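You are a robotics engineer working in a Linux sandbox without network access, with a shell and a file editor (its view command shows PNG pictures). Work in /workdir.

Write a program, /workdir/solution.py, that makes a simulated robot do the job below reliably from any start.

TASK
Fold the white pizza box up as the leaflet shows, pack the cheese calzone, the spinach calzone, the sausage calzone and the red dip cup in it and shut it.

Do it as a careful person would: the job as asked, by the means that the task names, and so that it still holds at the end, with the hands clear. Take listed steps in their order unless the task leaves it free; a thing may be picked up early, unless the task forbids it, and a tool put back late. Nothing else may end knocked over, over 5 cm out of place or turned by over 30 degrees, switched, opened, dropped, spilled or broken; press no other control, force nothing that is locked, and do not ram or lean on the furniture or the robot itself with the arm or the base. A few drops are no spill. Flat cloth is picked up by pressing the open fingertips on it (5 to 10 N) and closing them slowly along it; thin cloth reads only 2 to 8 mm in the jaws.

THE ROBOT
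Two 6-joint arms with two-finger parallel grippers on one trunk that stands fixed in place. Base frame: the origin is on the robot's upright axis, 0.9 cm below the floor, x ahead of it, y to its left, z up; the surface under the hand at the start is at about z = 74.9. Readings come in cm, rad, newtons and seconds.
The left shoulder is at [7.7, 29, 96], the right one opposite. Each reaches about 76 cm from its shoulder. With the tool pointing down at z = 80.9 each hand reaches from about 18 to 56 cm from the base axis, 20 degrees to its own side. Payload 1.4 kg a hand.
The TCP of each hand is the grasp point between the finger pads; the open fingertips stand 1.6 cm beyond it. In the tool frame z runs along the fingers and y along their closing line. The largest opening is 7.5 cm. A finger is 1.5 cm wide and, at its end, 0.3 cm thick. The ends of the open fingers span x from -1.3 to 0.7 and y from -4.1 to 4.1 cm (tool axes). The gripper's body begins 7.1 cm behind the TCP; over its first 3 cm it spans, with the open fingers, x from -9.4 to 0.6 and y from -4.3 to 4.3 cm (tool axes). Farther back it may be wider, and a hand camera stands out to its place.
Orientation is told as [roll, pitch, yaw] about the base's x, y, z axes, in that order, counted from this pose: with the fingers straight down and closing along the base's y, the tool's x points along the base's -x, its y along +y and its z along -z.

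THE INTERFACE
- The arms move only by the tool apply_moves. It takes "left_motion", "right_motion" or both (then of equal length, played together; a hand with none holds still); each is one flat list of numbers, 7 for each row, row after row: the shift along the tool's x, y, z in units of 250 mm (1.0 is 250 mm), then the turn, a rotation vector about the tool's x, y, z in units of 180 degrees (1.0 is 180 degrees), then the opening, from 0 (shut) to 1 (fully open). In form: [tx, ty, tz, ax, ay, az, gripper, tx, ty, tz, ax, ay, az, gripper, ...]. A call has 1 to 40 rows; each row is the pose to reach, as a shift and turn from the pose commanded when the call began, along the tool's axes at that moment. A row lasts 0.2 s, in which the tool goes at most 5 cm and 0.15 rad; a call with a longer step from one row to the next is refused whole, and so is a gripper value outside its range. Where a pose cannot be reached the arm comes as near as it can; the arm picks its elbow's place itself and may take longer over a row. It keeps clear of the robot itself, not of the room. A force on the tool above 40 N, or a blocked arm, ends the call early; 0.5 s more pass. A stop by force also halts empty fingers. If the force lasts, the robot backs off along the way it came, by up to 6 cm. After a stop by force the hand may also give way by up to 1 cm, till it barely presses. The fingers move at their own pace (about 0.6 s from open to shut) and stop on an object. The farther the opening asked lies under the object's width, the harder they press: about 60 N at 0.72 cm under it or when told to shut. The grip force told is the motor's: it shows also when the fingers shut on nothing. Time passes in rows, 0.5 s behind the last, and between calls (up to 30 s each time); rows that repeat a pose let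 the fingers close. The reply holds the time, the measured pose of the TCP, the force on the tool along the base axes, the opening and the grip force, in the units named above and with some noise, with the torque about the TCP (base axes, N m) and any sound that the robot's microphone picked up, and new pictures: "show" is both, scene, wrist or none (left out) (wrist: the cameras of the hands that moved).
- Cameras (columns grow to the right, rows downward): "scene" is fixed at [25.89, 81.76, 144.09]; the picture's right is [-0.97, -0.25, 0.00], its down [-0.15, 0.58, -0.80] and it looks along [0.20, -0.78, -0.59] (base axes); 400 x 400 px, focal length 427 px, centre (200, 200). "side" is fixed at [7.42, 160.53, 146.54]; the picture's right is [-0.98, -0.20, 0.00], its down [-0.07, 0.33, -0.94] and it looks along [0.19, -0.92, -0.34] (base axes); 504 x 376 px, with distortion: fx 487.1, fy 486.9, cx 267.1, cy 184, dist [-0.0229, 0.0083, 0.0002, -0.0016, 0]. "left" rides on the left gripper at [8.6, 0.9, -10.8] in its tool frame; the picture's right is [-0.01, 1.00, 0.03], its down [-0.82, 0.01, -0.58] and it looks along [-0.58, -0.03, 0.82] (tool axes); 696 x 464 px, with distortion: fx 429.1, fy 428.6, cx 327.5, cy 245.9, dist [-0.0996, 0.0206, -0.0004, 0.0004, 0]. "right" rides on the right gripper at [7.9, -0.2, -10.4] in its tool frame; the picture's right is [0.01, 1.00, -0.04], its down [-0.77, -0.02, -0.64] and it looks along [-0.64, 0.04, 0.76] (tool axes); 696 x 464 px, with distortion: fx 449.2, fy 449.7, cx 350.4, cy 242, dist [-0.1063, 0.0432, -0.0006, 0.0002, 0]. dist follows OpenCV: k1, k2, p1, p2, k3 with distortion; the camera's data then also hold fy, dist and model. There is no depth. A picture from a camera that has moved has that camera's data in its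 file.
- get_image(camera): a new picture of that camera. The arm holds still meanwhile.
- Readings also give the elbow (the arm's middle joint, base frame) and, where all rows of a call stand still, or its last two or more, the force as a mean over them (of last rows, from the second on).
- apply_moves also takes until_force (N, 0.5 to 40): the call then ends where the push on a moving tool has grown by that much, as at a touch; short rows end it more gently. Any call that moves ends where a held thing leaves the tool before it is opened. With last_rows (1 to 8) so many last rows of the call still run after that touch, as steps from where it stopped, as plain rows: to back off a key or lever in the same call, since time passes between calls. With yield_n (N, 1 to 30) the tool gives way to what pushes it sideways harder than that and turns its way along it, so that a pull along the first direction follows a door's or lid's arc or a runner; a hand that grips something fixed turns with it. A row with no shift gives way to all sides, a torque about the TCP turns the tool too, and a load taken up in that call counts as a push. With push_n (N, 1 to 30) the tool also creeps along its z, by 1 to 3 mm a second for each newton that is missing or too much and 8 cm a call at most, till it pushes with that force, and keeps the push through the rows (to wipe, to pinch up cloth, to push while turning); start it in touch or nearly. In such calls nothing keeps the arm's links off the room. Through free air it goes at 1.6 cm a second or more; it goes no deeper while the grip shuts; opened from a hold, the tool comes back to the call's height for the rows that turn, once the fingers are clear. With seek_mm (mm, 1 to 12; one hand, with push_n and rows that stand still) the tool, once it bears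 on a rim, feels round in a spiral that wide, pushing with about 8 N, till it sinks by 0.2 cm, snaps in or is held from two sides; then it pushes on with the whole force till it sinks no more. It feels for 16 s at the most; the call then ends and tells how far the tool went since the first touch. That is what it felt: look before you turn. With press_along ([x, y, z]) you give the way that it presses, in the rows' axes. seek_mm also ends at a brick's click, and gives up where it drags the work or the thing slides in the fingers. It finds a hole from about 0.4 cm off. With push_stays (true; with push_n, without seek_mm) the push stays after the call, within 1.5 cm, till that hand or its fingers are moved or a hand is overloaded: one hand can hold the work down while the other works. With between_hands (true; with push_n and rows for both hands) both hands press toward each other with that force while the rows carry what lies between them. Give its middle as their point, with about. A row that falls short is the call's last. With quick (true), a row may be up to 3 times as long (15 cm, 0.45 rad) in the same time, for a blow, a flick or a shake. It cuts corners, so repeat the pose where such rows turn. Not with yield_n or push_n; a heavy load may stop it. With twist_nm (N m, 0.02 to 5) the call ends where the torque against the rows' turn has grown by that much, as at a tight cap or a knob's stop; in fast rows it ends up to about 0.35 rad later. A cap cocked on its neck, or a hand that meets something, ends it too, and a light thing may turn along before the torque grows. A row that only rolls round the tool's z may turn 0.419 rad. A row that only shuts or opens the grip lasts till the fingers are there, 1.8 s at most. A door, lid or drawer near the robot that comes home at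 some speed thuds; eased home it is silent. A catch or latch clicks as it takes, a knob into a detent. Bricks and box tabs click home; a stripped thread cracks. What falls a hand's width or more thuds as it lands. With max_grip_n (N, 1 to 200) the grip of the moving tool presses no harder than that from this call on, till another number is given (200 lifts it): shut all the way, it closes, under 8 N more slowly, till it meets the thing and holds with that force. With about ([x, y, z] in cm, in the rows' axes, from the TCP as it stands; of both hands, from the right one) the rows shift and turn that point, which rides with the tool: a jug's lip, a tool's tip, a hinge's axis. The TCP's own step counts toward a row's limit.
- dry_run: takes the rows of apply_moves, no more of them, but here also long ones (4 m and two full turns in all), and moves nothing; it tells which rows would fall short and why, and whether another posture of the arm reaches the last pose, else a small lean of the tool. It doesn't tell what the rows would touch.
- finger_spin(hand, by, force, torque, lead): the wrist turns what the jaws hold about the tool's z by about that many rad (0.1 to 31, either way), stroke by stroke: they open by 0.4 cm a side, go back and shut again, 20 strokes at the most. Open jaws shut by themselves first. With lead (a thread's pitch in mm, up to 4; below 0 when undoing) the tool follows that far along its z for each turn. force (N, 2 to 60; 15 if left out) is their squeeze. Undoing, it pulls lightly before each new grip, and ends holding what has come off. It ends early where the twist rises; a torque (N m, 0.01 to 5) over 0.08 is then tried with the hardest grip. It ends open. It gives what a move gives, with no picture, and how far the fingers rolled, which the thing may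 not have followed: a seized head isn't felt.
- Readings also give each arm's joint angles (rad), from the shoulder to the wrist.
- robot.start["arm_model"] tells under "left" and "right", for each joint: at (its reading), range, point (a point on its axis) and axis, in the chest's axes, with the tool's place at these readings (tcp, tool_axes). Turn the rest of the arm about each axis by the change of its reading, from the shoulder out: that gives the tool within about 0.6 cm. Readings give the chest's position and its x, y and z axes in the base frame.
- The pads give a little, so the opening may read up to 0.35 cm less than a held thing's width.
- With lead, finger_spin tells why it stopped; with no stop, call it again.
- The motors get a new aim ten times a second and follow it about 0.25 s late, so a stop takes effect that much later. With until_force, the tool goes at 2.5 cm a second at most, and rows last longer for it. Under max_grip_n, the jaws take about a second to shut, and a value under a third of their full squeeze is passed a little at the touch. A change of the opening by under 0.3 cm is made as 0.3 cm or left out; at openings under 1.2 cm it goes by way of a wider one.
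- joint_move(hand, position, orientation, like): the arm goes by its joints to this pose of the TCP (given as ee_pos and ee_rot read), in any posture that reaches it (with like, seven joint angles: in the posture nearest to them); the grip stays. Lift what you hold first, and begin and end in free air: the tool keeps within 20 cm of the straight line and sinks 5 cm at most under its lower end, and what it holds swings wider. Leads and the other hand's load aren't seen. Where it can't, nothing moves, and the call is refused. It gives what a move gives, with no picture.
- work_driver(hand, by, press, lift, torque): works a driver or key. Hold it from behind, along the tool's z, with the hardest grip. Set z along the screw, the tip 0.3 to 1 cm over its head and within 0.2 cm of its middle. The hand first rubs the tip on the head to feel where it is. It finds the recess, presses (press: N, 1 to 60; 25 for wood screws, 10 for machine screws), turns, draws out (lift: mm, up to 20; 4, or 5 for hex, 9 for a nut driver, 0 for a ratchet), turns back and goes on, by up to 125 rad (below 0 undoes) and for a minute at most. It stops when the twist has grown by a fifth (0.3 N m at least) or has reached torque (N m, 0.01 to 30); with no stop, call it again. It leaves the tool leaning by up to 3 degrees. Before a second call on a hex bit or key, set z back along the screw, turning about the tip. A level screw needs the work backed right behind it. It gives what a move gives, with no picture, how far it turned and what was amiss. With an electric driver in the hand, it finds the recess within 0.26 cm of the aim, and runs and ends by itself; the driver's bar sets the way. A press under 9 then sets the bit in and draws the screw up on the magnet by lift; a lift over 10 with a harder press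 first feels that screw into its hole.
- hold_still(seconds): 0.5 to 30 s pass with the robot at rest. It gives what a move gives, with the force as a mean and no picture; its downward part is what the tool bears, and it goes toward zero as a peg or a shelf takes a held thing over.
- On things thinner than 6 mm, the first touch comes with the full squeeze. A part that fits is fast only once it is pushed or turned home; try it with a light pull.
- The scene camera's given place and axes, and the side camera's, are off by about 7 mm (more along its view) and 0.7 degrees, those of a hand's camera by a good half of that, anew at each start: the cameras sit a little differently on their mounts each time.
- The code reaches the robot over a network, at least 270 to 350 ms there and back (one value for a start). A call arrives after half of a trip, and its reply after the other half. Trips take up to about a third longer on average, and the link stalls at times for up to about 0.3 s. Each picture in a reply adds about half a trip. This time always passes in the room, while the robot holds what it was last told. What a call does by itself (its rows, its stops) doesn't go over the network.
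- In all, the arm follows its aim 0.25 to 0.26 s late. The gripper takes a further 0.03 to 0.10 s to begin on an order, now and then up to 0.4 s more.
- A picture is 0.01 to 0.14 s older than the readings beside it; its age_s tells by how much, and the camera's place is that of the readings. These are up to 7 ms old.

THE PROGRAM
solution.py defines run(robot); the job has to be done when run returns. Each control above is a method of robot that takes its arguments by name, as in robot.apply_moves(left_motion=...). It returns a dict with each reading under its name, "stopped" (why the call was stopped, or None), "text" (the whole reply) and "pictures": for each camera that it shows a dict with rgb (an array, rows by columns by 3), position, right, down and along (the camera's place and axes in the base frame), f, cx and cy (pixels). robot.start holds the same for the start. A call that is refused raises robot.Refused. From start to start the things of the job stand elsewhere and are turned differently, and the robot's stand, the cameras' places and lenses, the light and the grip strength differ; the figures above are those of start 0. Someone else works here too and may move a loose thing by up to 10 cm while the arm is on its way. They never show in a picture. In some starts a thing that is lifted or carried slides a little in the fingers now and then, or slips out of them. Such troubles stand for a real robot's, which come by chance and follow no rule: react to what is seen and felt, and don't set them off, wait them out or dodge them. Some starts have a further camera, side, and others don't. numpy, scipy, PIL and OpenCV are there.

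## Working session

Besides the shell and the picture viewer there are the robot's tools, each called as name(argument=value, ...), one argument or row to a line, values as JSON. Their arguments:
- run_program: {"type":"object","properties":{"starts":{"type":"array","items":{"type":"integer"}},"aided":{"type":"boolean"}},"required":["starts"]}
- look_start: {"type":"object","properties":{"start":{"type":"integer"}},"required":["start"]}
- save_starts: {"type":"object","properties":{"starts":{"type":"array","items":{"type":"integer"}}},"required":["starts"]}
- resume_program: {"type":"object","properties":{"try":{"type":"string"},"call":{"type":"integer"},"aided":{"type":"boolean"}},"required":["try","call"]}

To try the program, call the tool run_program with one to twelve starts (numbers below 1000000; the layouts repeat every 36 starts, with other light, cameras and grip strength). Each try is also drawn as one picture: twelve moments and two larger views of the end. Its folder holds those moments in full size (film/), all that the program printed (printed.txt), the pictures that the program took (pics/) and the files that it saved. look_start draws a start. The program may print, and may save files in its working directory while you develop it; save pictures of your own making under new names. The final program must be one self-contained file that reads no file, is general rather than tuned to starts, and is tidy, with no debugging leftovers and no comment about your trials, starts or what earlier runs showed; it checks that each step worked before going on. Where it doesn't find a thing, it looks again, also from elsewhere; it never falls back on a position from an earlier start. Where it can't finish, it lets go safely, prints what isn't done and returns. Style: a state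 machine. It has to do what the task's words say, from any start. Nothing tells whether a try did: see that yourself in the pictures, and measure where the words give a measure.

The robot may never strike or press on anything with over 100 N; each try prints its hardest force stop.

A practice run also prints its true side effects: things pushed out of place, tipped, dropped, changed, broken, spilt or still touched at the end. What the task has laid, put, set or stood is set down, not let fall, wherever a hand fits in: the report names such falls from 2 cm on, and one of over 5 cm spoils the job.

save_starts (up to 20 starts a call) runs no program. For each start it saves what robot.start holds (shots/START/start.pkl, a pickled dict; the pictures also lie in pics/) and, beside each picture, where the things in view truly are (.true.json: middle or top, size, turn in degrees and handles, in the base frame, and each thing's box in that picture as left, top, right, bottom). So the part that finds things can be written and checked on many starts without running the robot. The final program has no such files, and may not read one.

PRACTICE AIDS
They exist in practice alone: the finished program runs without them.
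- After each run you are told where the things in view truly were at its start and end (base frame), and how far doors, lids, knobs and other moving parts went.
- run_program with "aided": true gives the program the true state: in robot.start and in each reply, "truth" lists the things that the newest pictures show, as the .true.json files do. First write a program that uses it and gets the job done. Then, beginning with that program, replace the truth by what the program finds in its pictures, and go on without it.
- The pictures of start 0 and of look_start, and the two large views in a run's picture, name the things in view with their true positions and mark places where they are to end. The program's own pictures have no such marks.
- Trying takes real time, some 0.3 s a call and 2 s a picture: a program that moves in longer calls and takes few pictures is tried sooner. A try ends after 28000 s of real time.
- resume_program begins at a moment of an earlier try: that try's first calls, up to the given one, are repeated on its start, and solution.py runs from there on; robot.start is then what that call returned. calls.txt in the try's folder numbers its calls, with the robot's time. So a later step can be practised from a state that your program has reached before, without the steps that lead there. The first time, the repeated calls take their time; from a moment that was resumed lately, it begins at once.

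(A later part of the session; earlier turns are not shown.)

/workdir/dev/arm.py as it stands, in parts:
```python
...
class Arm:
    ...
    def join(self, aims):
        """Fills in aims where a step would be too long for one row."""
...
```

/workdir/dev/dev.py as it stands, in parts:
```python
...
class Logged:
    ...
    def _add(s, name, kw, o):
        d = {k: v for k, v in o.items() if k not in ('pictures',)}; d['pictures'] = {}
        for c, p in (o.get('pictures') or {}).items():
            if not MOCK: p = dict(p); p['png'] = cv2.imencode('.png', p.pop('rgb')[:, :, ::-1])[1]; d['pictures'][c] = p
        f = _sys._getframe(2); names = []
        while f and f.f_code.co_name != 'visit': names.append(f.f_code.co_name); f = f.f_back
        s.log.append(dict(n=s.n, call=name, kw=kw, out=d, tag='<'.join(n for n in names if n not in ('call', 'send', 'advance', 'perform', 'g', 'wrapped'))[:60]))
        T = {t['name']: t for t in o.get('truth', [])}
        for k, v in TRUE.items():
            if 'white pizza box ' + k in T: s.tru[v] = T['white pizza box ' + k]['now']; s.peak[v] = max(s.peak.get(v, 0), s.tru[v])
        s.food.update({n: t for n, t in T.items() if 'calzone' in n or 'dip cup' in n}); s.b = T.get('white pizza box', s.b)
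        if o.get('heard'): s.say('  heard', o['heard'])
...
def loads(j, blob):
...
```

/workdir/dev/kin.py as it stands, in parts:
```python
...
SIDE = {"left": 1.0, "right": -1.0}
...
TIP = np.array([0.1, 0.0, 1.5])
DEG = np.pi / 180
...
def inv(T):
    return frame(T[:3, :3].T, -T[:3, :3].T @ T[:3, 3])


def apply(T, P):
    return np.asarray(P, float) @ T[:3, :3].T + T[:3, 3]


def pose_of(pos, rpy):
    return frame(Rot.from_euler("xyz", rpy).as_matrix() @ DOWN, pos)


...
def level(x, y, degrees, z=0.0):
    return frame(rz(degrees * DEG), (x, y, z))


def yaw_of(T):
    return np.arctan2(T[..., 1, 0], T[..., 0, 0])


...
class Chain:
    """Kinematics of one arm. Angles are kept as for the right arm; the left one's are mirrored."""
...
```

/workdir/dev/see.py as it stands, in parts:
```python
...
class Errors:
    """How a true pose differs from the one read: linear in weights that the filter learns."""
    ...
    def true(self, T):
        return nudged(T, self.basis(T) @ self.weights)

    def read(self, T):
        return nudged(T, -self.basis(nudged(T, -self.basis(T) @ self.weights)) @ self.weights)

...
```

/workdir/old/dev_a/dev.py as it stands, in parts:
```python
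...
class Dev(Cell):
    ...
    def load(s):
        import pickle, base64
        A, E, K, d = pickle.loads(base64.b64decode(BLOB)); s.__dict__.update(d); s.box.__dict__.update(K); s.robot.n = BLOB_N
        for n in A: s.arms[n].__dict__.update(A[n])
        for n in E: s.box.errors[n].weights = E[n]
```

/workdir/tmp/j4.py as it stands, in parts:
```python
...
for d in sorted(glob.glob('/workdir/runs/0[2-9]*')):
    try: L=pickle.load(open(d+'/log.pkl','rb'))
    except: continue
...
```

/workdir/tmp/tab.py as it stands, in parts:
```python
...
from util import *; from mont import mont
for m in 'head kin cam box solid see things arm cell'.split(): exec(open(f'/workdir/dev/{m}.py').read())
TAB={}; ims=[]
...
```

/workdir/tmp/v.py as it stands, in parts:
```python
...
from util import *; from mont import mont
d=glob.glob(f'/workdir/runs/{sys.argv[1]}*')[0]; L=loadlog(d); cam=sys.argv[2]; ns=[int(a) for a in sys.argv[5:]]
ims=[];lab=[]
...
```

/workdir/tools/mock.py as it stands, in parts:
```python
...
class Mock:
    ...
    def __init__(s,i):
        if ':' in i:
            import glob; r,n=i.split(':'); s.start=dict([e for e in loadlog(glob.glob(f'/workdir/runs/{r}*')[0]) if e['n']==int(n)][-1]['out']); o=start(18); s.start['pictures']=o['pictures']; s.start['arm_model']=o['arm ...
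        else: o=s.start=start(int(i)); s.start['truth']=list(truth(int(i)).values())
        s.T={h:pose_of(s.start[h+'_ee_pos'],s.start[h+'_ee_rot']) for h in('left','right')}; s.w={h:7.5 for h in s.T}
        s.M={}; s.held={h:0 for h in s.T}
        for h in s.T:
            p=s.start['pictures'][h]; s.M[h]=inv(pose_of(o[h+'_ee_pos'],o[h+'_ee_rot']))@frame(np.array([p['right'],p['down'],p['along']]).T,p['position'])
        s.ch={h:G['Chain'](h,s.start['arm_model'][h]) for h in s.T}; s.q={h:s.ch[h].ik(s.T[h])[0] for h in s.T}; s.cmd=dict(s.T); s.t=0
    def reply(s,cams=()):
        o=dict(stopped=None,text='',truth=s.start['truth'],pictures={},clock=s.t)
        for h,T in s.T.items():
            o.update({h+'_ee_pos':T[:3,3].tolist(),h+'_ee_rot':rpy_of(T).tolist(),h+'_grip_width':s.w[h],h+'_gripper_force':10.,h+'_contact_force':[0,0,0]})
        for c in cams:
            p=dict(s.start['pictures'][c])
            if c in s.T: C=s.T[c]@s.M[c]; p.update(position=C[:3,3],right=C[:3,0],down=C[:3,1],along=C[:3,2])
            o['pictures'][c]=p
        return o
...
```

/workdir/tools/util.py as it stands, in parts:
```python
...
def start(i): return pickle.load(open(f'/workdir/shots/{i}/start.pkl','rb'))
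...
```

```bash
cd /workdir && cat > tools/lg.py <<'E'
"""python3 tools/lg.py RUN a b [panel or thing ...]: hand in the (believed at step start) box frame, true box shift"""
import pickle,glob,sys,numpy as np,zlib
for m in 'head kin cam box solid see'.split(): exec(open(f'/workdir/dev/{m}.py').read())
TRUE=eval(open('/workdir/dev/dev.py').read().split('TRUE = ')[1].split('}')[0]+'}')
d=glob.glob(f'/workdir/runs/{sys.argv[1]}*')[0]; L=pickle.load(open(d+'/log.pkl','rb')); tru={}; b=None
ch={h:Chain(h,pickle.load(open('/workdir/shots/18/start.pkl','rb'))['arm_model'][h]) for h in SIDE}; er={h:Errors(ch[h]) for h in SIDE}; st=None
f=lambda v,n=1:','.join(f'{x:.{n}f}' for x in v)
for e in L:
    o=e['out']
    for t in o.get('truth',[]):
        n=t['name'].replace('white pizza box ','')
        if n=='white pizza box': b=level(*t['centre'][:2],t['yaw'],t['centre'][2]); tilt=t['tilt']
        else: tru[TRUE.get(n,n.split()[0])]=t
    if st and int(sys.argv[2])<=e['n']<=int(sys.argv[3]):
        A,E,K=pickle.loads(zlib.decompress(st))[:3]
        for h in [k[:-7] for k in e['kw'] if 'motion' in k]:
            er[h].weights=E[h]; T=inv(K['B'])@er[h].true(pose_of(o[h+'_ee_pos'],o[h+'_ee_rot']))@A[h]['offset']; M=inv(b0)@b
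            print(e['n'],h[0],'<'.join(e['tag'].split('<')[:2])[:18],f(apply(T,TIP)),'F',f(K['B'][:3,:3].T@o[h+'_contact_force'],0),f"w{o[h+'_grip_width']} g{o[h+'_gripper_force']:.0f}",'box',f(M[:2,3]),f'{yaw_of(M)/DEG:.0f}',f't{tilt}'*(tilt>0),
                  *['-' if n not in tru else f"{tru[n]['now']:.0f}" if 'now' in tru[n] else f(apply(inv(b),tru[n]['centre']))+f"/{tru[n]['yaw']:.0f}/{tru[n]['tilt']}" for n in sys.argv[4:]],(o['stopped'] or '')[:70])
    if 'state' in e: st=e['state']; b0=b
E
python3 tools/lg.py 068_start18 20 54 side-; echo; python3 tools/lg.py 068_start11 20 31 side-; echo; python3 tools/lg.py 068_start25 19 39 side- side+
```

```text
20 r go<park 10.3,61.5,20.8 F -4,2,1 w7.5 g0 box 0.0,0.0 -0  0 
21 l go<approach -12.1,-0.3,6.6 F 8,-2,-1 w7.5 g0 box 0.0,0.0 -0  0 
22 l line<work -12.2,-0.9,1.8 F -1,1,2 w7.5 g0 box 0.0,0.0 -0  0 
23 l settle<work -12.1,-1.0,1.6 F 6,-1,1 w7.5 g0 box 0.0,0.0 -0  0 
24 l settle<work -12.1,-1.0,1.5 F 8,-2,1 w7.5 g0 box 0.0,0.0 -0  0 
25 l settle<work -12.6,-0.9,1.8 F 7,-3,2 w7.5 g0 box 0.0,0.0 -0  0 
26 l line<work -12.5,-1.0,-0.2 F 1,1,4 w7.5 g0 box 0.0,0.0 -0  0 
27 l bear<work -12.5,-0.9,-0.3 F 0,2,7 w7.5 g0 box 0.0,0.0 -0  0 
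28 l work<sides -12.6,-0.9,-0.3 F -7,4,12 w6.35 g7 box 0.0,0.0 -0  0 
29 l line<nudge -11.9,-0.8,-0.1 F -8,2,3 w6.21 g0 box 0.5,-0.1 -0  0 
30 l bear<work -11.9,-0.8,-0.4 F -4,2,12 w6.21 g0 box 0.5,-0.1 -0  0 
31 l through<work -10.0,-1.1,1.3 F 9,2,28 w4.83 g0 box 0.8,-0.1 -0  0 
32 l line<work -10.8,-1.0,3.6 F -3,1,-2 w7.5 g0 box 1.1,-0.1 1  0 
33 l line<work -13.0,-1.0,6.6 F 8,-2,0 w7.5 g0 box 1.2,-0.1 1  0 
34 l go<approach -12.2,-2.3,6.8 F -8,0,-2 w7.5 g0 box 0.0,0.0 0  0 
35 l line<work -12.5,-2.6,2.1 F 0,1,2 w7.5 g0 box 0.0,0.0 0  0 
36 l settle<work -12.6,-2.7,2.1 F 7,1,1 w7.5 g0 box 0.0,0.0 0  0 
37 l line<work -12.6,-2.7,0.3 F 0,1,2 w7.5 g0 box 0.0,0.0 0  0 
38 l bear<work -12.6,-2.8,0.1 F 1,1,6 w7.5 g0 box 0.0,0.0 0  0 
39 l work<sides -12.7,-2.8,0.1 F -6,-0,11 w6.23 g1 box -0.2,-0.1 0  0 
40 l line<nudge -12.3,-2.8,0.3 F -8,1,3 w6.21 g0 box 0.1,0.0 0  0 
41 l bear<work -12.3,-3.0,-0.1 F -4,2,12 w6.21 g1 box 0.1,0.0 0  0 
42 l through<work -10.8,-2.8,2.1 F 6,-3,25 w4.78 g0 box -0.7,-0.3 -2  1 
43 l line<work -11.4,-2.8,4.1 F -2,-0,-3 w7.47 g0 box 0.0,-0.4 -1  1 
44 l line<work -12.9,-2.8,7.2 F 8,1,-0 w7.47 g0 box 0.0,-0.4 -1  1 
45 l go<approach -12.2,2.3,6.9 F 6,-3,0 w7.47 g0 box 0.0,0.0 -0  1 
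46 l line<work -12.0,2.5,2.1 F -0,-1,2 w7.47 g0 box 0.0,0.0 -0  1 
47 l line<work -11.9,2.4,0.1 F 3,-1,2 w7.47 g0 box 0.0,0.0 -0  1 
48 l bear<work -11.9,2.4,-0.0 F -0,0,7 w7.47 g0 box 0.0,0.0 -0  1 
49 l work<sides -12.2,2.4,-0.1 F -7,3,10 w6.28 g1 box 0.0,0.0 -0  1 
50 l line<nudge -11.8,2.4,0.1 F -9,2,4 w6.28 g0 box 0.2,-0.1 -0  1 
51 l bear<work -11.9,2.4,-0.3 F -3,2,12 w6.28 g0 box 0.2,-0.1 -0  1 
52 l through<work -10.1,2.0,1.6 F 5,1,25 w4.81 g0 box 0.5,0.0 -0  0 
53 l line<work -10.9,1.9,3.6 F -3,1,-3 w7.5 g0 box 1.0,-0.1 1  0 
54 l line<work -12.5,2.4,6.8 F 9,-3,-1 w7.5 g0 box 1.0,-0.1 1  0 

20 r go<park 8.5,69.2,21.0 F -4,1,2 w7.51 g0 box 0.0,0.0 0  0 
21 l go<approach -12.2,-0.4,6.7 F 6,-1,0 w7.51 g0 box 0.0,0.0 0  0 
22 l line<work -12.5,-0.7,2.1 F 0,0,2 w7.51 g0 box 0.0,0.0 0  0 
23 l settle<work -12.4,-0.9,1.9 F -2,-1,2 w7.51 g0 box 0.0,0.0 0  0 
24 l line<work -12.4,-0.9,0.1 F -0,1,6 w7.48 g0 box 0.0,0.0 0  0 
25 l bear<work -12.4,-0.9,0.0 F -1,2,9 w7.48 g0 box 0.0,0.0 0  0 
26 l work<sides -12.4,-0.8,-0.0 F -3,2,11 w6.18 g4 box -0.1,0.0 0  0 
27 l line<nudge -11.9,-0.9,0.2 F -5,1,3 w6.15 g0 box 0.3,-0.1 0  0 
28 l bear<work -12.0,-0.8,-0.1 F -5,2,15 w6.15 g0 box 0.3,-0.1 0  1 
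29 l through<work -10.3,-0.8,1.8 F 5,1,24 w4.78 g0 box 0.5,-0.1 0  0 
30 l line<work -10.4,-1.1,3.6 F -1,0,-3 w7.48 g0 box 1.9,-0.0 3  0 
31 l line<work -12.4,-0.8,6.9 F 6,-1,-0 w7.48 g0 box 1.9,-0.0 3  0 

19 r go<park 29.3,49.9,21.4 F -3,3,2 w7.49 g0 box 0.0,0.0 -0  0 0 
20 l go<approach -11.9,-2.2,6.8 F 8,-4,-0 w7.49 g0 box 0.0,0.0 -0  0 0 
21 l line<work -11.9,-2.2,2.5 F -1,1,2 w7.49 g0 box 0.0,0.0 -0  0 0 
22 l settle<work -12.1,-2.5,2.3 F 3,-1,1 w7.49 g0 box 0.0,0.0 -0  0 0 
23 l line<work -12.1,-2.5,0.5 F -0,-1,4 w7.49 g0 box 0.0,0.0 -0  0 0 
24 l bear<work -12.1,-2.6,0.4 F 5,-1,7 w7.49 g0 box 0.0,0.0 -0  0 0 
25 l work<sides -12.3,-2.5,0.3 F -4,2,9 w6.19 g4 box -0.1,0.0 -0  -0 -0 
26 l line<nudge -11.7,-2.5,0.5 F -9,3,3 w6.12 g0 box 0.5,-0.1 1  0 0 
27 l bear<work -11.8,-2.8,0.2 F -6,3,15 w6.12 g0 box 0.5,-0.1 1  0 0 
28 l through<work -10.3,-3.1,1.4 F 2,-1,20 w4.82 g0 box 0.7,-0.1 1  0 0 
29 l line<work -10.4,-3.7,3.1 F 1,0,-2 w7.49 g0 box 1.9,-0.6 3  0 0 
30 l line<work -12.4,-2.5,7.3 F 9,-4,-0 w7.49 g0 box 1.9,-0.6 3  0 0 
31 l go<approach 12.5,0.2,7.0 F -3,4,-2 w7.49 g0 box 0.0,0.0 -0  0 0 
32 l line<work 12.4,0.6,2.4 F -2,-1,2 w7.49 g0 box 0.0,0.0 -0  0 0 
33 l line<work 12.3,0.6,0.2 F 0,-1,5 w7.49 g0 box 0.0,0.0 -0  0 0 
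34 l bear<work 12.3,0.5,0.1 F 1,-1,10 w7.49 g0 box 0.0,0.0 -0  0 0 
35 l work<sides 12.2,0.5,0.1 F 4,-0,10 w6.34 g6 box -0.2,0.1 -0  0 0 
36 l bear<work 12.5,0.3,-0.1 F 1,-0,24 w6.34 g7 box -0.2,0.1 -0  0 -0 
37 l through<work 11.4,1.0,2.1 F 3,2,17 w4.85 g0 box -0.6,0.1 -0  0 0 
38 l line<work 11.9,1.1,3.9 F -0,1,-2 w7.49 g0 box -0.8,0.0 -0  0 0 
39 l line<work 12.3,0.6,7.3 F -4,3,-1 w7.49 g0 box -0.8,0.0 -0  0 0 
```

```bash
cd /workdir && cat old/pin0.py | cut -c1-220; for r in runs/0[0-3]*; do echo "${r##*/}: $(grep -E '^def ' $r/solution.py | tail -4 | head -3 | sed 's/def //;s/(.*//' | tr '\n' ' ') | $(head -3 $r/printed.txt | tail -1 | cut -c1-70)"; done
```

```text
def pinch(W, name, F, G, inside, lean=3.5, roll=45):
    C = crease(name, W.ang); D = depth_of(name) - (.28 if name == 'inner' else 0); w = min(7.5, D + inside + 1.0)
    def pose(fore, flip, u, w):
        R = rot((0, lean * DEG, 0)) @ upright(fore, flip); spot = corner(R, -np.sign(R[0, 1]) * (w / 2 + .1))
        return frame(R, (-inside, u + (27.5 if 'wing' in name else 0) * np.sign(C[1, 1]), CARD / 2) - R @ spot), spot
    opts = {}
    for k in itertools.product(range(-30, 31, 10), (1, -1), (0,) if name == 'inner' else (0, -3, 3)):
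        T = pose(*k, w)[0]
        opts[k] = [C @ P for P in [shift(0, 0, 7) @ T] + [hinge(np.array([-inside, 0, 0]), -Y, a * DEG) @ T for a in (0, roll / 2, roll)]]
    A, k = W.choose(opts, 5); T, spot = pose(*k, w)
    if A.other.q[0] * SIDE[A.other.name] < .2: W.park(A.other)
    W.busy = A
    W.look(A, A.go(W.B @ C @ shift(-3, 0, 7) @ T, 7.5, max_grip_n=200, show='wrist'))
    H = W.B @ C
    A.line(H @ shift(0, 0, 2.5) @ T, width=w); A.settle(); W.look(A)
    A.line([H @ shift(0, 0, 1) @ T, H @ T, H @ shift(0, 0, -.4) @ T], step=.8)
    A.goal = A.q.copy(); A.trim *= 0; A.send(A.aims([A.goal] * 3, (0, 0, -F), spot * [1, .3, 1]))
    def st():
        h = inv(W.B @ C); sp = pose(*k, A.width)[1]; T = h @ A.pose(); i = apply(T, sp); o = apply(T, sp * [1, -1, 1])
        a = W.ang[name] + (W.ang['rim'] if name == 'inner' else 0)
        return f'[a{a:.0f} w{A.width:.2f} g{A.squeeze:.0f} f{A.force[2]:.0f} i{i[0]:.1f},{i[2]:.1f} o{o[2]:.1f}]'
    out = [st()]
    A.jaws(D - 1.8, 3, max_grip_n=G); out.append(st())
    spot = pose(*k, A.width)[1]; T0 = A.pose(); c = apply(T0, spot); A.goal = A.q.copy(); last = 0
    try:
        for to in (6, 15, 27, roll):
            A.line([hinge(c, -H[:3, 1], t * DEG) @ T0 for t in np.linspace(last, to, int((to - last) / 3) + 1)[1:]], push=(0, 0, -F), spot=spot); last = to
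            out.append(st())
            if A.squeeze < 1: break
    except Fault as e: out.append(str(e)[:50])
    ok = A.squeeze > 2
    A.line(shift(0, 0, 1.2) @ A.pose(), width=7.5, max_grip_n=200, hold=2); A.line(shift(0, 0, 5) @ A.pose())
    print(name, A.name[0], k, (F, G, inside), *out, 'rest', W.ang[name])
    return W.ang[name] + (W.ang['rim'] if name == 'inner' else 0) > 8


003_start0: rpy2R run  | clock: 1.9
004_start0: rpy_of hinge main  | calls 38 cpu 1.7
004_start17: rpy_of hinge main  | calls 38 cpu 1.5
004_start9: rpy_of hinge main  | calls 38 cpu 1.4
005_start17: aim calib main  | look left 233 0.15 [-0.08 -0.29  0.27] [ 0.3 -0.4 -0.2]
006_start17: aim calib main  | look left 233 0.17 [-0.11 -0.26  0.22] [ 0.4 -0.3 -0.1]
007_start17: aim calib main  | look left 232 0.17 [-0.11 -0.27  0.21] [ 0.4 -0.3 -0.1]
008_start17: aim calib main  | look left 232 0.17 [-0.11 -0.27  0.21] [ 0.4 -0.3 -0.1]
009_start17: aim calib main  | look left 233 0.17 [-0.11 -0.26  0.22] [ 0.4 -0.3 -0.1]
010_start17: apart aim main  | look left 233 0.15 [-0.12 -0.26  0.22] [ 0.3 -0.3 -0.1]
011_start0: apart aim main  | look left 148 0.17 [-0.17 -0.2  -0.15] [-0.   0.1 -0.7]
012_start17: aim rows_of main  | calls 15 cpu 0.1
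013_start17: aim rows_of main  | calls 256 cpu 2.8
014_start17: apart aim main  | look left 229 0.14 [-0.12 -0.26  0.21] [ 0.4 -0.3 -0.1]
015_start17: hold_pose grab main  | look left 153 0.18 [ 0.11 -0.21 -0.11] [-0.2 -0.3  0.6]
016_start17: hold_pose grab main  | look left 154 0.17 [ 0.12 -0.24 -0.1 ] [-0.2 -0.4  0.6]
017_start17: hold_pose grab main  | look left 153 0.18 [ 0.13 -0.22 -0.08] [-0.2 -0.4  0.6]
018_start17: corner fold main  | look left 153 0.18 [ 0.13 -0.25 -0.11] [-0.2 -0.4  0.6]
019_start17: corner fold main  | look left 153 0.16 [ 0.12 -0.22 -0.11] [-0.2 -0.4  0.6]
020_start0: fold pinch main  | look left 68 0.34 [-0.41  0.13  0.41] [ 4.3 -1.8 -2. ]
021_start0: hook pinch main  |   File "solution.py", line 824, in main
022_start0: hook pinch main  | side- no holder
023_start17: lift_off fold main  | side+ l (30, -1, 0) [a0 w7.50 g0 f19 i-1.2,0.2 o-0.2] [a0 w6.24 g4 f19
024_start17: lift_off fold main  |   File "solution.py", line 822, in main
025_start17: lift_off fold main  | 0 12 a0 0.0 f 26 xi -0.2 w 5.34 5.28 g 13 | 8.7/8.8 g12 9.0/9.1 g12 9.
026_start17: lift_off fold main  |   ==> 90 0 peak 67.3 rest 36.9
027_start17: lift_off fold main  |   File "solution.py", line 792, in stroke
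028_start17: lift_off fold main  | side+ l (30, -1, 0) [a33 w5.10 g7 f30 i-1.2,-0.6 o-0.8] [a78 w4.59 g0 
029_start17: lift_off fold main  |   scissor [a30 w4.47 g5 f11 i-0.2,0.2 o0.1] [a48 w2.37 g7 f1 i0.9,1.5 
030_start17: ear calibrate main  |     if pinch(W, name) or MOCK: break
031_start18: ear calibrate main  | look left 0 9 [0.25 1.41 0.44] [ 1.1 -6.1 -0.4]
032_start18: ear calibrate main  | [43] pinch side+ l (0, -1, 0, 36) 0.5 i[-1.3  0.3  0.4] w5.27 4.78 pea
033_start18: ear calibrate main  |   File "solution.py", line 1127, in pinch
034_start18: ear calibrate main  | [64] sweep side+ r (-40, 1, 0, -3, -5) [-6.  0.] 0.7 in[-0.4 -1.1] 80:
035_start18: ear calibrate main  | Traceback (most recent call last):
036_start18: ear calibrate main  |   File "solution.py", line 1196, in sweep
037_start18: ear calibrate main  |   File "solution.py", line 1196, in sweep
038_start18: ear calibrate main  | Traceback (most recent call last):
039_start18: ear calibrate main  | [56] pinch side- l (0, 1, 0, 36) 0.5 i[-2.3  0.1  0.6] w4.99 g0 o-0.5 
```

```bash
cd /workdir && ls && wc -l dev/*.py && cat mk && ls runs | tail -20 && ls old tools
```

```text
__pycache__
blob
dev
ln
lp
mk
mockall
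old
pics
runs
shots
solution.py
start0
tmp
tools
    232 dev/arm.py
      2 dev/blob.py
     96 dev/box.py
     61 dev/cam.py
    157 dev/cell.py
    124 dev/dev.py
    367 dev/folds.py
     16 dev/head.py
    249 dev/job.py
    176 dev/kin.py
    129 dev/lid.py
    144 dev/pack.py
    254 dev/plan.py
    311 dev/see.py
     80 dev/solid.py
    138 dev/things.py
   2536 total
#!/bin/bash
# ./mk [extra dev modules]   or   ./mk final
cd /workdir; M="head kin cam box solid see things arm cell plan folds lid pack job"
if [ "$1" != final ]; then M="$M $@ dev"; fi
python3 - $M <<'P'
import sys
open('solution.py','w').write('\n\n\n'.join(open(f'dev/{m}.py').read().strip('\n') for m in sys.argv[1:])+'\n')
P
python3 -m py_compile solution.py
064_start50
064_start57
064_start63
064_start65
064_start70
064_start71
065_start37
065_start40
065_start43
065_start57
065_start65
066_start43
066_start57
067_start37
067_start43
067_start57
067_start65
068_start11
068_start18
068_start25
old:
arm0.py
calib.py
cell0.py
dev_a
e1.py
e10.py
e11.py
e12.py
e13.py
e14.py
e15.py
e16.py
e17.py
e18.py
e19.py
e2.py
e20.py
e21.py
e22.py
e23.py
e3.py
e4.py
e5.py
e6.py
e7.py
e8.py
e9.py
exp_cal.py
ops0.py
ops1.py
ops2.py
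ops3.py
ops4.py
ops5.py
pack0.py
pin0.py
see0.py
tries.py

tools:
ed.py
lg.py
mock.py
mont.py
tables.pkl
util.py
```

```bash
cd /workdir && cat dev/head.py dev/kin.py dev/box.py dev/arm.py
```

```text
"""Folds a pizza box from its flat blank, packs three calzones and a dip cup into it and shuts it.

Lengths are in cm and forces in N; creases and leans are in degrees, all other angles in rad. Poses are 4 x 4 matrices.
The box frame lies in the middle of the box's base, with y toward the lid. The state machine is at the end of the file.
"""
import collections
import copy
import enum
import functools
import itertools

import cv2
import numpy as np
from scipy.optimize import least_squares
from scipy.spatial.distance import cdist
from scipy.spatial.transform import Rotation as Rot
DOWN = np.diag([-1.0, 1.0, -1.0])
SIDE = {"left": 1.0, "right": -1.0}
X, Y, Z = np.eye(3)
TIP = np.array([0.1, 0.0, 1.5])
DEG = np.pi / 180


def unit(v):
    v = np.asarray(v, float)
    return v / np.linalg.norm(v)


def rot(v):
    """Rotation matrix of a rotation vector."""
    x, y, z = v
    a = np.sqrt(x * x + y * y + z * z)
    if a < 1e-12:
        return np.eye(3)
    k = np.array([[0, -z, y], [z, 0, -x], [-y, x, 0]]) / a
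    return np.eye(3) + np.sin(a) * k + (1 - np.cos(a)) * (k @ k)


def spin(axis, angles):
    """Rotation matrices about one unit axis."""
    x, y, z = axis
    k = np.array([[0, -z, y], [z, 0, -x], [-y, x, 0]])
    a = np.asarray(angles)[..., None, None]
    return np.eye(3) + np.sin(a) * k + (1 - np.cos(a)) * (k @ k)


def rotvec(R):
    return Rot.from_matrix(R).as_rotvec()


def rz(a):
    return rot((0, 0, a))


def wrap(a):
    return (a + np.pi) % (2 * np.pi) - np.pi


def frame(R=None, p=(0, 0, 0)):
    T = np.eye(4)
    if R is not None:
        T[:3, :3] = R
    T[:3, 3] = p
    return T


def inv(T):
    return frame(T[:3, :3].T, -T[:3, :3].T @ T[:3, 3])


def apply(T, P):
    return np.asarray(P, float) @ T[:3, :3].T + T[:3, 3]


def pose_of(pos, rpy):
    return frame(Rot.from_euler("xyz", rpy).as_matrix() @ DOWN, pos)


def rpy_of(T):
    return Rot.from_matrix(T[:3, :3] @ DOWN).as_euler("xyz")


def hinge(point, axis, angle):
    R = rot(np.asarray(axis, float) * angle)
    return frame(R, point - R @ point)


def shift(*p):
    return frame(None, p)


def above(T, height):
    return shift(0, 0, height) @ T


def level(x, y, degrees, z=0.0):
    return frame(rz(degrees * DEG), (x, y, z))


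def yaw_of(T):
    return np.arctan2(T[..., 1, 0], T[..., 0, 0])


def between(A, B, t):
    return frame(A[:3, :3] @ rot(t * rotvec(A[:3, :3].T @ B[:3, :3])), A[:3, 3] + t * (B[:3, 3] - A[:3, 3]))


def apart(A, B):
    """Distance and angle between two poses."""
    return np.linalg.norm(A[:3, 3] - B[:3, 3]), np.arccos(np.clip((np.sum(A[:3, :3] * B[:3, :3]) - 1) / 2, -1, 1))


def cross(a, b):
    return np.array([a[1] * b[2] - a[2] * b[1], a[2] * b[0] - a[0] * b[2], a[0] * b[1] - a[1] * b[0]])


def aim(place, along, camera, point=TIP):
    """Tool pose that has its point at place, its fingers along one direction and its camera toward another."""
    z = unit(along)
    y = unit(cross(z, camera))
    R = np.array([cross(y, z), y, z]).T
    return frame(R, np.asarray(place, float) - R @ point)


class Chain:
    """Kinematics of one arm. Angles are kept as for the right arm; the left one's are mirrored."""

    UPPER, FORE, LINK = 26.4, np.array([24.5, 6.0]), 7.4
    WRIST = np.array([-4.4, 0.0, -16.63])
    FLANGE = np.array([[0.0, 0, 1], [0, 1, 0], [-1, 0, 0]])
    LIVE = [0, 1, 3, 4, 5, 6]
    ZERO = np.array([0, 0, 0, 0, np.pi / 2, 0])

    def __init__(self, name, model):
        s = -SIDE[name]
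        self.sign = np.array([s, 1, 1, 1, s, s])
        self.base = np.array([6.0, 30.0 * SIDE[name], 96.0])
        ends = self.sign * (np.array(model["range"])[self.LIVE].T - self.ZERO)
        self.low, self.high = ends.min(0), ends.max(0)

    def angles(self, reading):
        return self.sign * (np.array(reading)[self.LIVE] - self.ZERO)

    def reading(self, q):
        return np.insert(q * self.sign + self.ZERO, 2, 0.0)

    def joints(self, q):
        """Points on the six axes, the axes, and the tool's pose, for joint angles (.., 6)."""
        q = np.moveaxis(q, -1, 0)
        A = spin(Z, q[0])
        y = A[..., 1]
        shoulder = self.base + 2.0 * A[..., 0]
        elbow = shoulder + self.UPPER * (A @ spin(Y, q[1]))[..., 2]
        B = A @ spin(Y, q[1] + q[2] - np.pi / 2)
        pitch = elbow + B @ (self.FORE[0], 0, self.FORE[1])
        C = B @ spin(Y, q[3])
        wrist = pitch + self.LINK * C[..., 0]
        D = C @ spin(Z, -q[4])
        T = np.zeros(q.shape[1:] + (4, 4))
        T[..., :3, :3] = D @ spin(X, q[5]) @ self.FLANGE
        T[..., :3, 3] = wrist - T[..., :3, :3] @ self.WRIST
        T[..., 3, 3] = 1
        points = np.stack([self.base + 0 * y, shoulder, elbow, pitch, wrist, wrist], -2)
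        return points, np.stack([A[..., 2], y, y, y, -C[..., 2], D[..., 0]], -2), T

    def fk(self, q):
        return self.joints(q)[2]

    def jacobian(self, q):
        P, A, T = self.joints(q)
        return np.vstack([np.cross(A, T[:3, 3] - P).T, A.T])

    def ik(self, T):
        """Joint angles for tool poses (.., 4, 4), and how far (rad) they stay inside their ranges."""
        R = T[..., :3, :3]
        x, y, z = np.moveaxis(T[..., :3, 3] + R @ self.WRIST - self.base, -1, 0)
        q0 = np.arctan2(y, x)
        M = R @ self.FLANGE.T
        c, s = np.cos(q0)[..., None], np.sin(q0)[..., None]
        ahead, aside = c * M[..., 0, :] + s * M[..., 1, :], c * M[..., 1, :] - s * M[..., 0, :]
        phi = np.arctan2(-M[..., 2, 0], ahead[..., 0])
        r = np.hypot(x, y) - 2.0 - self.LINK * np.cos(phi)
        h = z + self.LINK * np.sin(phi)
        fore = np.hypot(*self.FORE)
        c = (r * r + h * h - self.UPPER ** 2 - fore ** 2) / (2 * self.UPPER * fore)
        bend = np.arccos(np.clip(c, -1, 1))
        q1 = np.arctan2(r, h) - np.arctan2(fore * np.sin(bend), self.UPPER + fore * np.cos(bend))
        q2 = bend + np.arctan2(self.FORE[1], self.FORE[0])
        q = np.stack([q0, q1, q2, wrap(phi - q1 - q2 + np.pi / 2), -np.arcsin(np.clip(aside[..., 0], -1, 1)),
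                      np.arctan2(-aside[..., 2], aside[..., 1])], -1)
        straight = (self.UPPER + fore - np.hypot(r, h) - 0.15) / 8
        return q, np.minimum(np.minimum(q - self.low, self.high - q).min(-1), straight)
CARD = 0.28


def both(half):
    """An outline that is symmetric in x, from its half at x > 0 (listed by rising y)."""
    return half + [(-x, y) for x, y in half[::-1]]


def _panels():
    """name: (parent, point on the crease, crease axis, outline), all on the flat blank."""
    P = {
        "base": (None, (0, 0), (1, 0), both([(10.16, -10.66), (10.16, 10.66)])),
        "front": ("base", (0, -10.66), (-1, 0), both([(10.3, -15.97), (10.3, -10.66)])),
        "rim": ("front", (0, -15.97), (-1, 0), both([(10.0, -16.65), (10.0, -15.97)])),
        "inner": ("rim", (0, -16.65), (-1, 0), both([(4.0, -21.92), (4.15, -22.2), (7.25, -22.2),
                                                     (7.4, -21.92), (9.7, -21.92), (9.95, -16.65)])),
        "back": ("base", (0, 10.66), (1, 0), both([(10.16, 10.66), (10.16, 15.96)])),
        "lid": ("back", (0, 15.96), (1, 0), both([(9.7, 15.96), (9.7, 36.26)])),
        "flap": ("lid", (0, 36.26), (1, 0), both([(9.15, 36.26), (7.95, 40.72)])),
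    }
    side = [(10.16, -10.32), (15.48, -10.32), (15.48, 10.32), (10.16, 10.32)]
    ear = [(10.45, 10.32), (15.28, 10.32), (15.28, 14.35), (14.25, 16.3), (10.45, 16.3)]
    wing = [(9.7, 16.7), (10.6, 16.85), (11.5, 17.35), (12.4, 18.3), (13.25, 19.6), (14.12, 21.45),
            (14.12, 33.9), (9.7, 35.45)]
    for s, tag in ((1, "+"), (-1, "-")):
        P["side" + tag] = ("base", (10.16 * s, 0), (0, -s), [(x * s, y) for x, y in side][::s])
        P["wing" + tag] = ("lid", (9.7 * s, 0), (0, -s), [(x * s, y) for x, y in wing][::s])
        for e, end in ((1, "back ear"), (-1, "front ear")):
            P[end + tag] = ("side" + tag, (0, 10.32 * e), (e, 0), [(x * s, y * e) for x, y in ear][::s * e])
    return {n: (a, np.r_[p, 0.0], np.r_[d, 0.0], np.array(o)) for n, (a, p, d, o) in P.items()}


PANELS = _panels()
SLOTS = [np.array([(3.8, -10.25), (7.4, -10.25), (7.4, -9.8), (3.8, -9.8)]) - (dx, 0) for dx in (0, 11.2)]


def unfold(angles):
    """Pose of each panel (flat blank -> box frame) for these crease angles, in degrees."""
    T = {}
    for name, (parent, point, axis, _) in PANELS.items():
        T[name] = T[parent] @ hinge(point, axis, np.radians(angles.get(name, 0.0))) if parent else np.eye(4)
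    return T


def within(outline, P):
    """Which of the points P (.., 2) lie inside the outline."""
    x, y = P[..., 0], P[..., 1]
    hit = np.zeros(x.shape, bool)
    for (ax, ay), (bx, by) in zip(outline, np.roll(outline, -1, 0)):
        if ay != by:
            hit ^= ((ay > y) != (by > y)) & (x < ax + (y - ay) * (bx - ax) / (by - ay))
    return hit


def rim_points(outline, step, inset=0.35):
    """Points along an anticlockwise outline, with their outward normals."""
    P, N = [], []
    for a, b in zip(outline, np.roll(outline, -1, 0)):
        length = np.linalg.norm(b - a)
        if length > 2 * inset:
            t = (b - a) / length
            for s in np.linspace(inset, length - inset, max(1, int(length / step))):
                P.append(a + t * s)
                N.append((t[1], -t[0]))
    return np.array(P), np.array(N)


def crease(name, angles={}):
    """Frame on a panel's crease, in the box frame: x runs on from the parent panel, y along the crease."""
    parent, point, axis, _ = PANELS[name]
    return unfold(angles)[parent] @ frame(np.array([cross(Z, axis), -axis, Z]).T, point)


def family(name):
    """The panel and all that hang on it."""
    out = [name]
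    for n, (parent, *_) in PANELS.items():
        if parent in out:
            out.append(n)
    return out


def bent(degrees):
    """The turn of a panel about its crease, in the crease's frame."""
    return frame(rot((0, -degrees * DEG, 0)))


def depth_of(name):
    """How far a panel reaches from its crease."""
    _, point, axis, outline = PANELS[name]
    return ((outline - point[:2]) @ cross(Z, axis)[:2]).max()


def box_blocks(B, angles):
    return {n: (B @ T, np.r_[PANELS[n][3].min(0), -CARD / 2], np.r_[PANELS[n][3].max(0), CARD / 2])
            for n, T in unfold(angles).items()}
class Fault(Exception):
    """A step did not go as planned."""


class Arm:
    """Moves one arm. Poses are true ones; the motors' friction and the reading's error are allowed for."""

    DEAD = np.array([0.0055, 0.0055, 0.0035, 0.018, 0.017, 0.013])
    SAG = np.array([0, 0.004, 0.0025, 0.001, 0, 0])
    STIFF = np.array([80.0, 80, 80, 15, 10, 10])

    def __init__(self, cell, name):
        self.cell, self.name = cell, name
        self.chain = Chain(name, cell.robot.start["arm_model"][name])
        self.err = Errors(self.chain)
        self.offset = np.eye(4)
        self.trim = np.zeros((2, 6))
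        self.burden = np.zeros((0, 4))
        self.update(cell.robot.start)
        self.grip = self.width / 7.5
        self.restart()

    def restart(self):
        self.cmd, self.goal = self.read.copy(), self.q.copy()
        self.way, self.load = np.zeros(6), np.zeros(6)

    def resume(self):
        """A stop cancels the commands of both arms; one that was pressing takes its push up again."""
        before, self.cmd = self.cmd, self.read.copy()
        if self.load.any():
            self.send([between(self.cmd, before, 0.5), before])

    def accept(self):
        """Takes the place where the arm has got to as its goal."""
        self.goal = self.q.copy()

    def update(self, reply):
        if self.name + "_ee_pos" in reply:
            self.read = pose_of(reply[self.name + "_ee_pos"], reply[self.name + "_ee_rot"])
            self.q = self.chain.ik(self.read)[0]
            self.width = reply[self.name + "_grip_width"]
            self.squeeze = reply[self.name + "_gripper_force"]
            self.force = np.array(reply[self.name + "_contact_force"])

    @property
    def other(self):
        return self.cell.arms["left" if self.name == "right" else "right"]

    def pose(self):
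        return self.err.true(self.read) @ self.offset

    def reading(self, T):
        """What is read when the tool truly stands at T."""
        return self.err.read(T @ inv(self.offset))

    def solve(self, readings):
        """Joint angles for poses as they are read."""
        Q, room = self.chain.ik(readings)
        if room.min() < min(self.chain.ik(self.read)[1], 0) - 0.06:
            raise Fault(f"{self.name} arm: the pose is out of its range")
        return np.clip(Q, self.chain.low + 0.02, self.chain.high - 0.02)

    def spheres(self):
        return arm_spheres(self.chain, self.chain.ik(self.pose())[0], self.width)

    def aims(self, Q, push=(0, 0, 0), spot=TIP):
        """Poses to command for these joint angles, so that the tool's spot pushes with that force."""
        out, before = [], self.load
        for k, q in enumerate(Q):
            way = np.clip(self.way + (q - self.goal) / 0.003, -1, 1)
            full = np.r_[push, cross(self.chain.fk(q)[:3, :3] @ spot, push)]
            load = before + (full - before) * min(1, (k + 1) / min(len(Q), 3))
            # Under a hard push the motors take up their friction slowly, or the force read jumps.
            n = int(np.abs(way - self.way)[:3].max() / 0.6) + 1 if np.linalg.norm(push) > 10 else 1
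            for t in np.arange(1, n + 1) / n:
                p, w, f = (a + t * (b - a) for a, b in ((self.goal, q), (self.way, way), (self.load, load)))
                J = self.chain.jacobian(p)
                friction = w * (self.DEAD + 0.00055 * np.abs(J[2])) + ((1 - w) * self.trim[0] + (1 + w) * self.trim[1]) / 2
                out.append(self.chain.fk(p + friction - self.SAG + J.T @ f / 100 / self.STIFF))
            self.goal, self.way, self.load = q, way, load
        return out

    def join(self, aims):
        """Fills in aims where a step would be too long for one row."""
        out = []
        for A, B in zip([self.cmd] + aims, aims):
            d, a = apart(A, B)
            n = int(max(d / 4.8, a / 0.145)) + 1
            out += [between(A, B, (i + 1) / n) for i in range(n)]
        return out

    def send(self, aims, width=None, hold=1, loose=False, **options):
        """Plays the aims. The opening goes to width (cm), or through a list of widths."""
        aims = self.join(aims + [aims[-1] if aims else self.cmd] * hold)
        grips = np.atleast_1d(self.grip if width is None else np.divide(width, 7.5))
        grips = np.interp(np.arange(len(aims)), np.linspace(0, max(len(aims) - hold - 1, 1), len(grips)), grips)
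        show = options.pop("show", "none")
        for k in range(0, len(aims), 40):
            rows = []
            for T, self.grip in zip(aims[k:k + 40], grips[k:]):
                D = inv(self.cmd) @ T
                rows += [*(D[:3, 3] / 25), *(rotvec(D[:3, :3]) / np.pi), self.grip]
            reply = self.cell.call("apply_moves", **{self.name + "_motion": [float(v) for v in rows]},
                                   show=show if k + 40 >= len(aims) else "none", **options)
            self.cmd = T
            if reply["stopped"]:
                self.other.resume()
            if "held thing left" in (reply["stopped"] or "") and loose:
                self.cmd = self.read.copy()
                done = int(reply["stopped"].split("row ")[1].split()[0])
                rest = aims[min(k + done, len(aims) - 1):]
                return self.send(rest, grips[min(k + done, len(aims) - 1):] * 7.5, 0, loose, show=show, **options)
            if reply["stopped"] or "out of reach" in reply["text"]:
                self.restart()
                raise Fault(f"{self.name} arm: " + (reply["stopped"] or reply["text"].split("out of reach")[1][:150]))
        return reply

    def line(self, poses, step=1.5, turn=0.1, push=(0, 0, 0), spot=TIP, **options):
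        """Straight lines through the poses."""
        path, A = [], self.chain.fk(self.goal)
        for T in np.reshape(poses, (-1, 4, 4)):
            B = self.reading(T)
            d, a = apart(A, B)
            n = int(max(d / step, a / turn) - 1e-6) + 1
            path += [between(A, B, (i + 1) / n) for i in range(n)]
            A = B
        return self.send(self.aims(self.solve(np.array(path)), push, spot), **options)

    def through(self, poses, push, spots, widths=None, **options):
        """Goes on from where it has got to through close poses, each with its own spot and opening."""
        self.accept()
        aims, openings = [], [self.grip * 7.5]
        for k, (T, spot) in enumerate(zip(poses, spots)):
            more = self.aims([self.solve(self.reading(T))], push, spot)
            aims += more
            openings += openings[-1:] * (len(more) - 1) + [widths[k] if widths else openings[-1]]
        return self.send(aims, openings[1:], loose=True, **options)

    def nudge(self, way, step=1.5, **options):
        """A straight move from where the hand has got to."""
        self.accept()
        return self.line(shift(*way) @ self.pose(), step, **options)

    def bear(self, push, spot=TIP, rows=3, **options):
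        """Pushes, where the hand has got to, with this force."""
        self.accept()
        return self.send(self.aims([self.goal] * rows, push, spot), loose=True, **options)

    def rise(self, height, aside=(0, 0, 0), **options):
        """Ends any push and lifts the hand, toward the shoulder as far as its reach demands."""
        self.accept()
        T = self.pose()
        home = unit((self.chain.base - T[:3, 3]) * (1, 1, 0))
        ends = [shift(*(height * Z + aside + back * home)) @ T for back in (0, 1, 2, -1, 4, -3)]
        end = max(ends, key=lambda E: min(self.chain.ik(self.reading(E))[1], 0))
        return self.line([T] * (1 + self.load.any()) + [end], loose=True, **options)

    def jaws(self, width, rows=3, **options):
        return self.send([], width, rows, **options)

    def adapt(self, rate):
        """Learns each joint's friction, in the way that it last went, from how far it stayed short."""
        short = np.clip(self.goal - self.q, -0.02, 0.02) * (np.abs(self.way) > 0.9)
        self.trim[(self.way > 0).astype(int), range(6)] += rate * short

    def settle(self, within=0.15, tries=3):
        """In free air, takes out what the arm has stayed short of its goal."""
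        for _ in range(tries):
            d, a = apart(self.read, self.chain.fk(self.goal))
            if d < within and a < 0.015:
                break
            self.adapt(0.9)
            short = self.goal - self.q
            self.way = np.where(np.abs(short) > 0.003, np.sign(short), self.way)
            self.send(self.aims([self.goal]))

    def go(self, T, width=None, **options):
        """Goes to a pose through free air."""
        end = self.solve(self.reading(T))
        gap = self.cell.gauge(self, max(self.width, width or 0))
        self.trim *= 0.5
        Q = [q for a, b in self.route(self.goal, end, gap) for q in self.steps(a, b, 3.4, 0.115)]
        return self.send(self.aims(Q), width, **options)

    def steps(self, a, b, step, turn):
        T = self.chain.fk(np.linspace(a, b, 5))
        d, w = np.max([apart(A, B) for A, B in zip(T, T[1:])], 0) * 4
        return np.linspace(a, b, int(max(d / step, w / turn)) + 2)[1:]

    def route(self, start, end, gap):
        """Legs in joint space that keep clear of everything; the ends may lie closer than the rest."""
        ends = [(self.chain.fk(q), min(gap(q) - 0.3, 2.5)) for q in (start, end)]

        def clear(a, b):
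            Q = self.steps(a, b, 1.5, 0.08)
            P = self.chain.fk(Q)[:, :3, 3]
            need = np.min([g + 0.2 * np.linalg.norm(P - T[:3, 3], axis=1) for T, g in ends], 0)
            return (gap(Q) > np.minimum(need, 2.5)).all()

        def raised(q, T):
            ways = [T @ shift(0, 0, -back) for back in (0, 4)]
            Q, room = self.chain.ik(np.array([shift(0, 0, up) @ A for up in (5, 10) for A in ways]))
            return [p for p in Q[room > 0.05] if clear(q, p)]

        if clear(start, end):
            return [(start, end)]
        trees = [[[q]] + [[q, p] for p in raised(q, T)] for q, (T, _) in zip((start, end), ends)]
        for a in trees[0]:
            for b in trees[1]:
                if clear(a[-1], b[-1]):
                    return list(zip(a + b[::-1], (a + b[::-1])[1:]))
        rng = np.random.default_rng(0)
        for k in range(1500):
            target = np.clip(start + (end - start) * rng.random() + rng.normal(0, 0.6, 6),
                             self.chain.low + 0.1, self.chain.high - 0.1)
            joined = []
            for tree in trees[::1 if k % 2 else -1]:
                near = min(tree, key=lambda p: np.linalg.norm(p[-1] - target))
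                if not joined:
                    target = near[-1] + (target - near[-1]) * min(1, 0.7 / np.linalg.norm(target - near[-1]))
                if self.chain.ik(self.chain.fk(target))[1] < 0.05 or not clear(near[-1], target):
                    break
                tree.append(near + [target])
                joined.append(tree)
            if len(joined) == 2:
                nodes, legs = trees[0][-1] + trees[1][-1][-2::-1], []
                while len(nodes) > 1:
                    far = next(j for j in range(len(nodes) - 1, 0, -1) if j == 1 or clear(nodes[0], nodes[j]))
                    legs.append((nodes[0], nodes[far]))
                    nodes = nodes[far:]
                return legs
        raise Fault(f"{self.name} arm: no free way")
```

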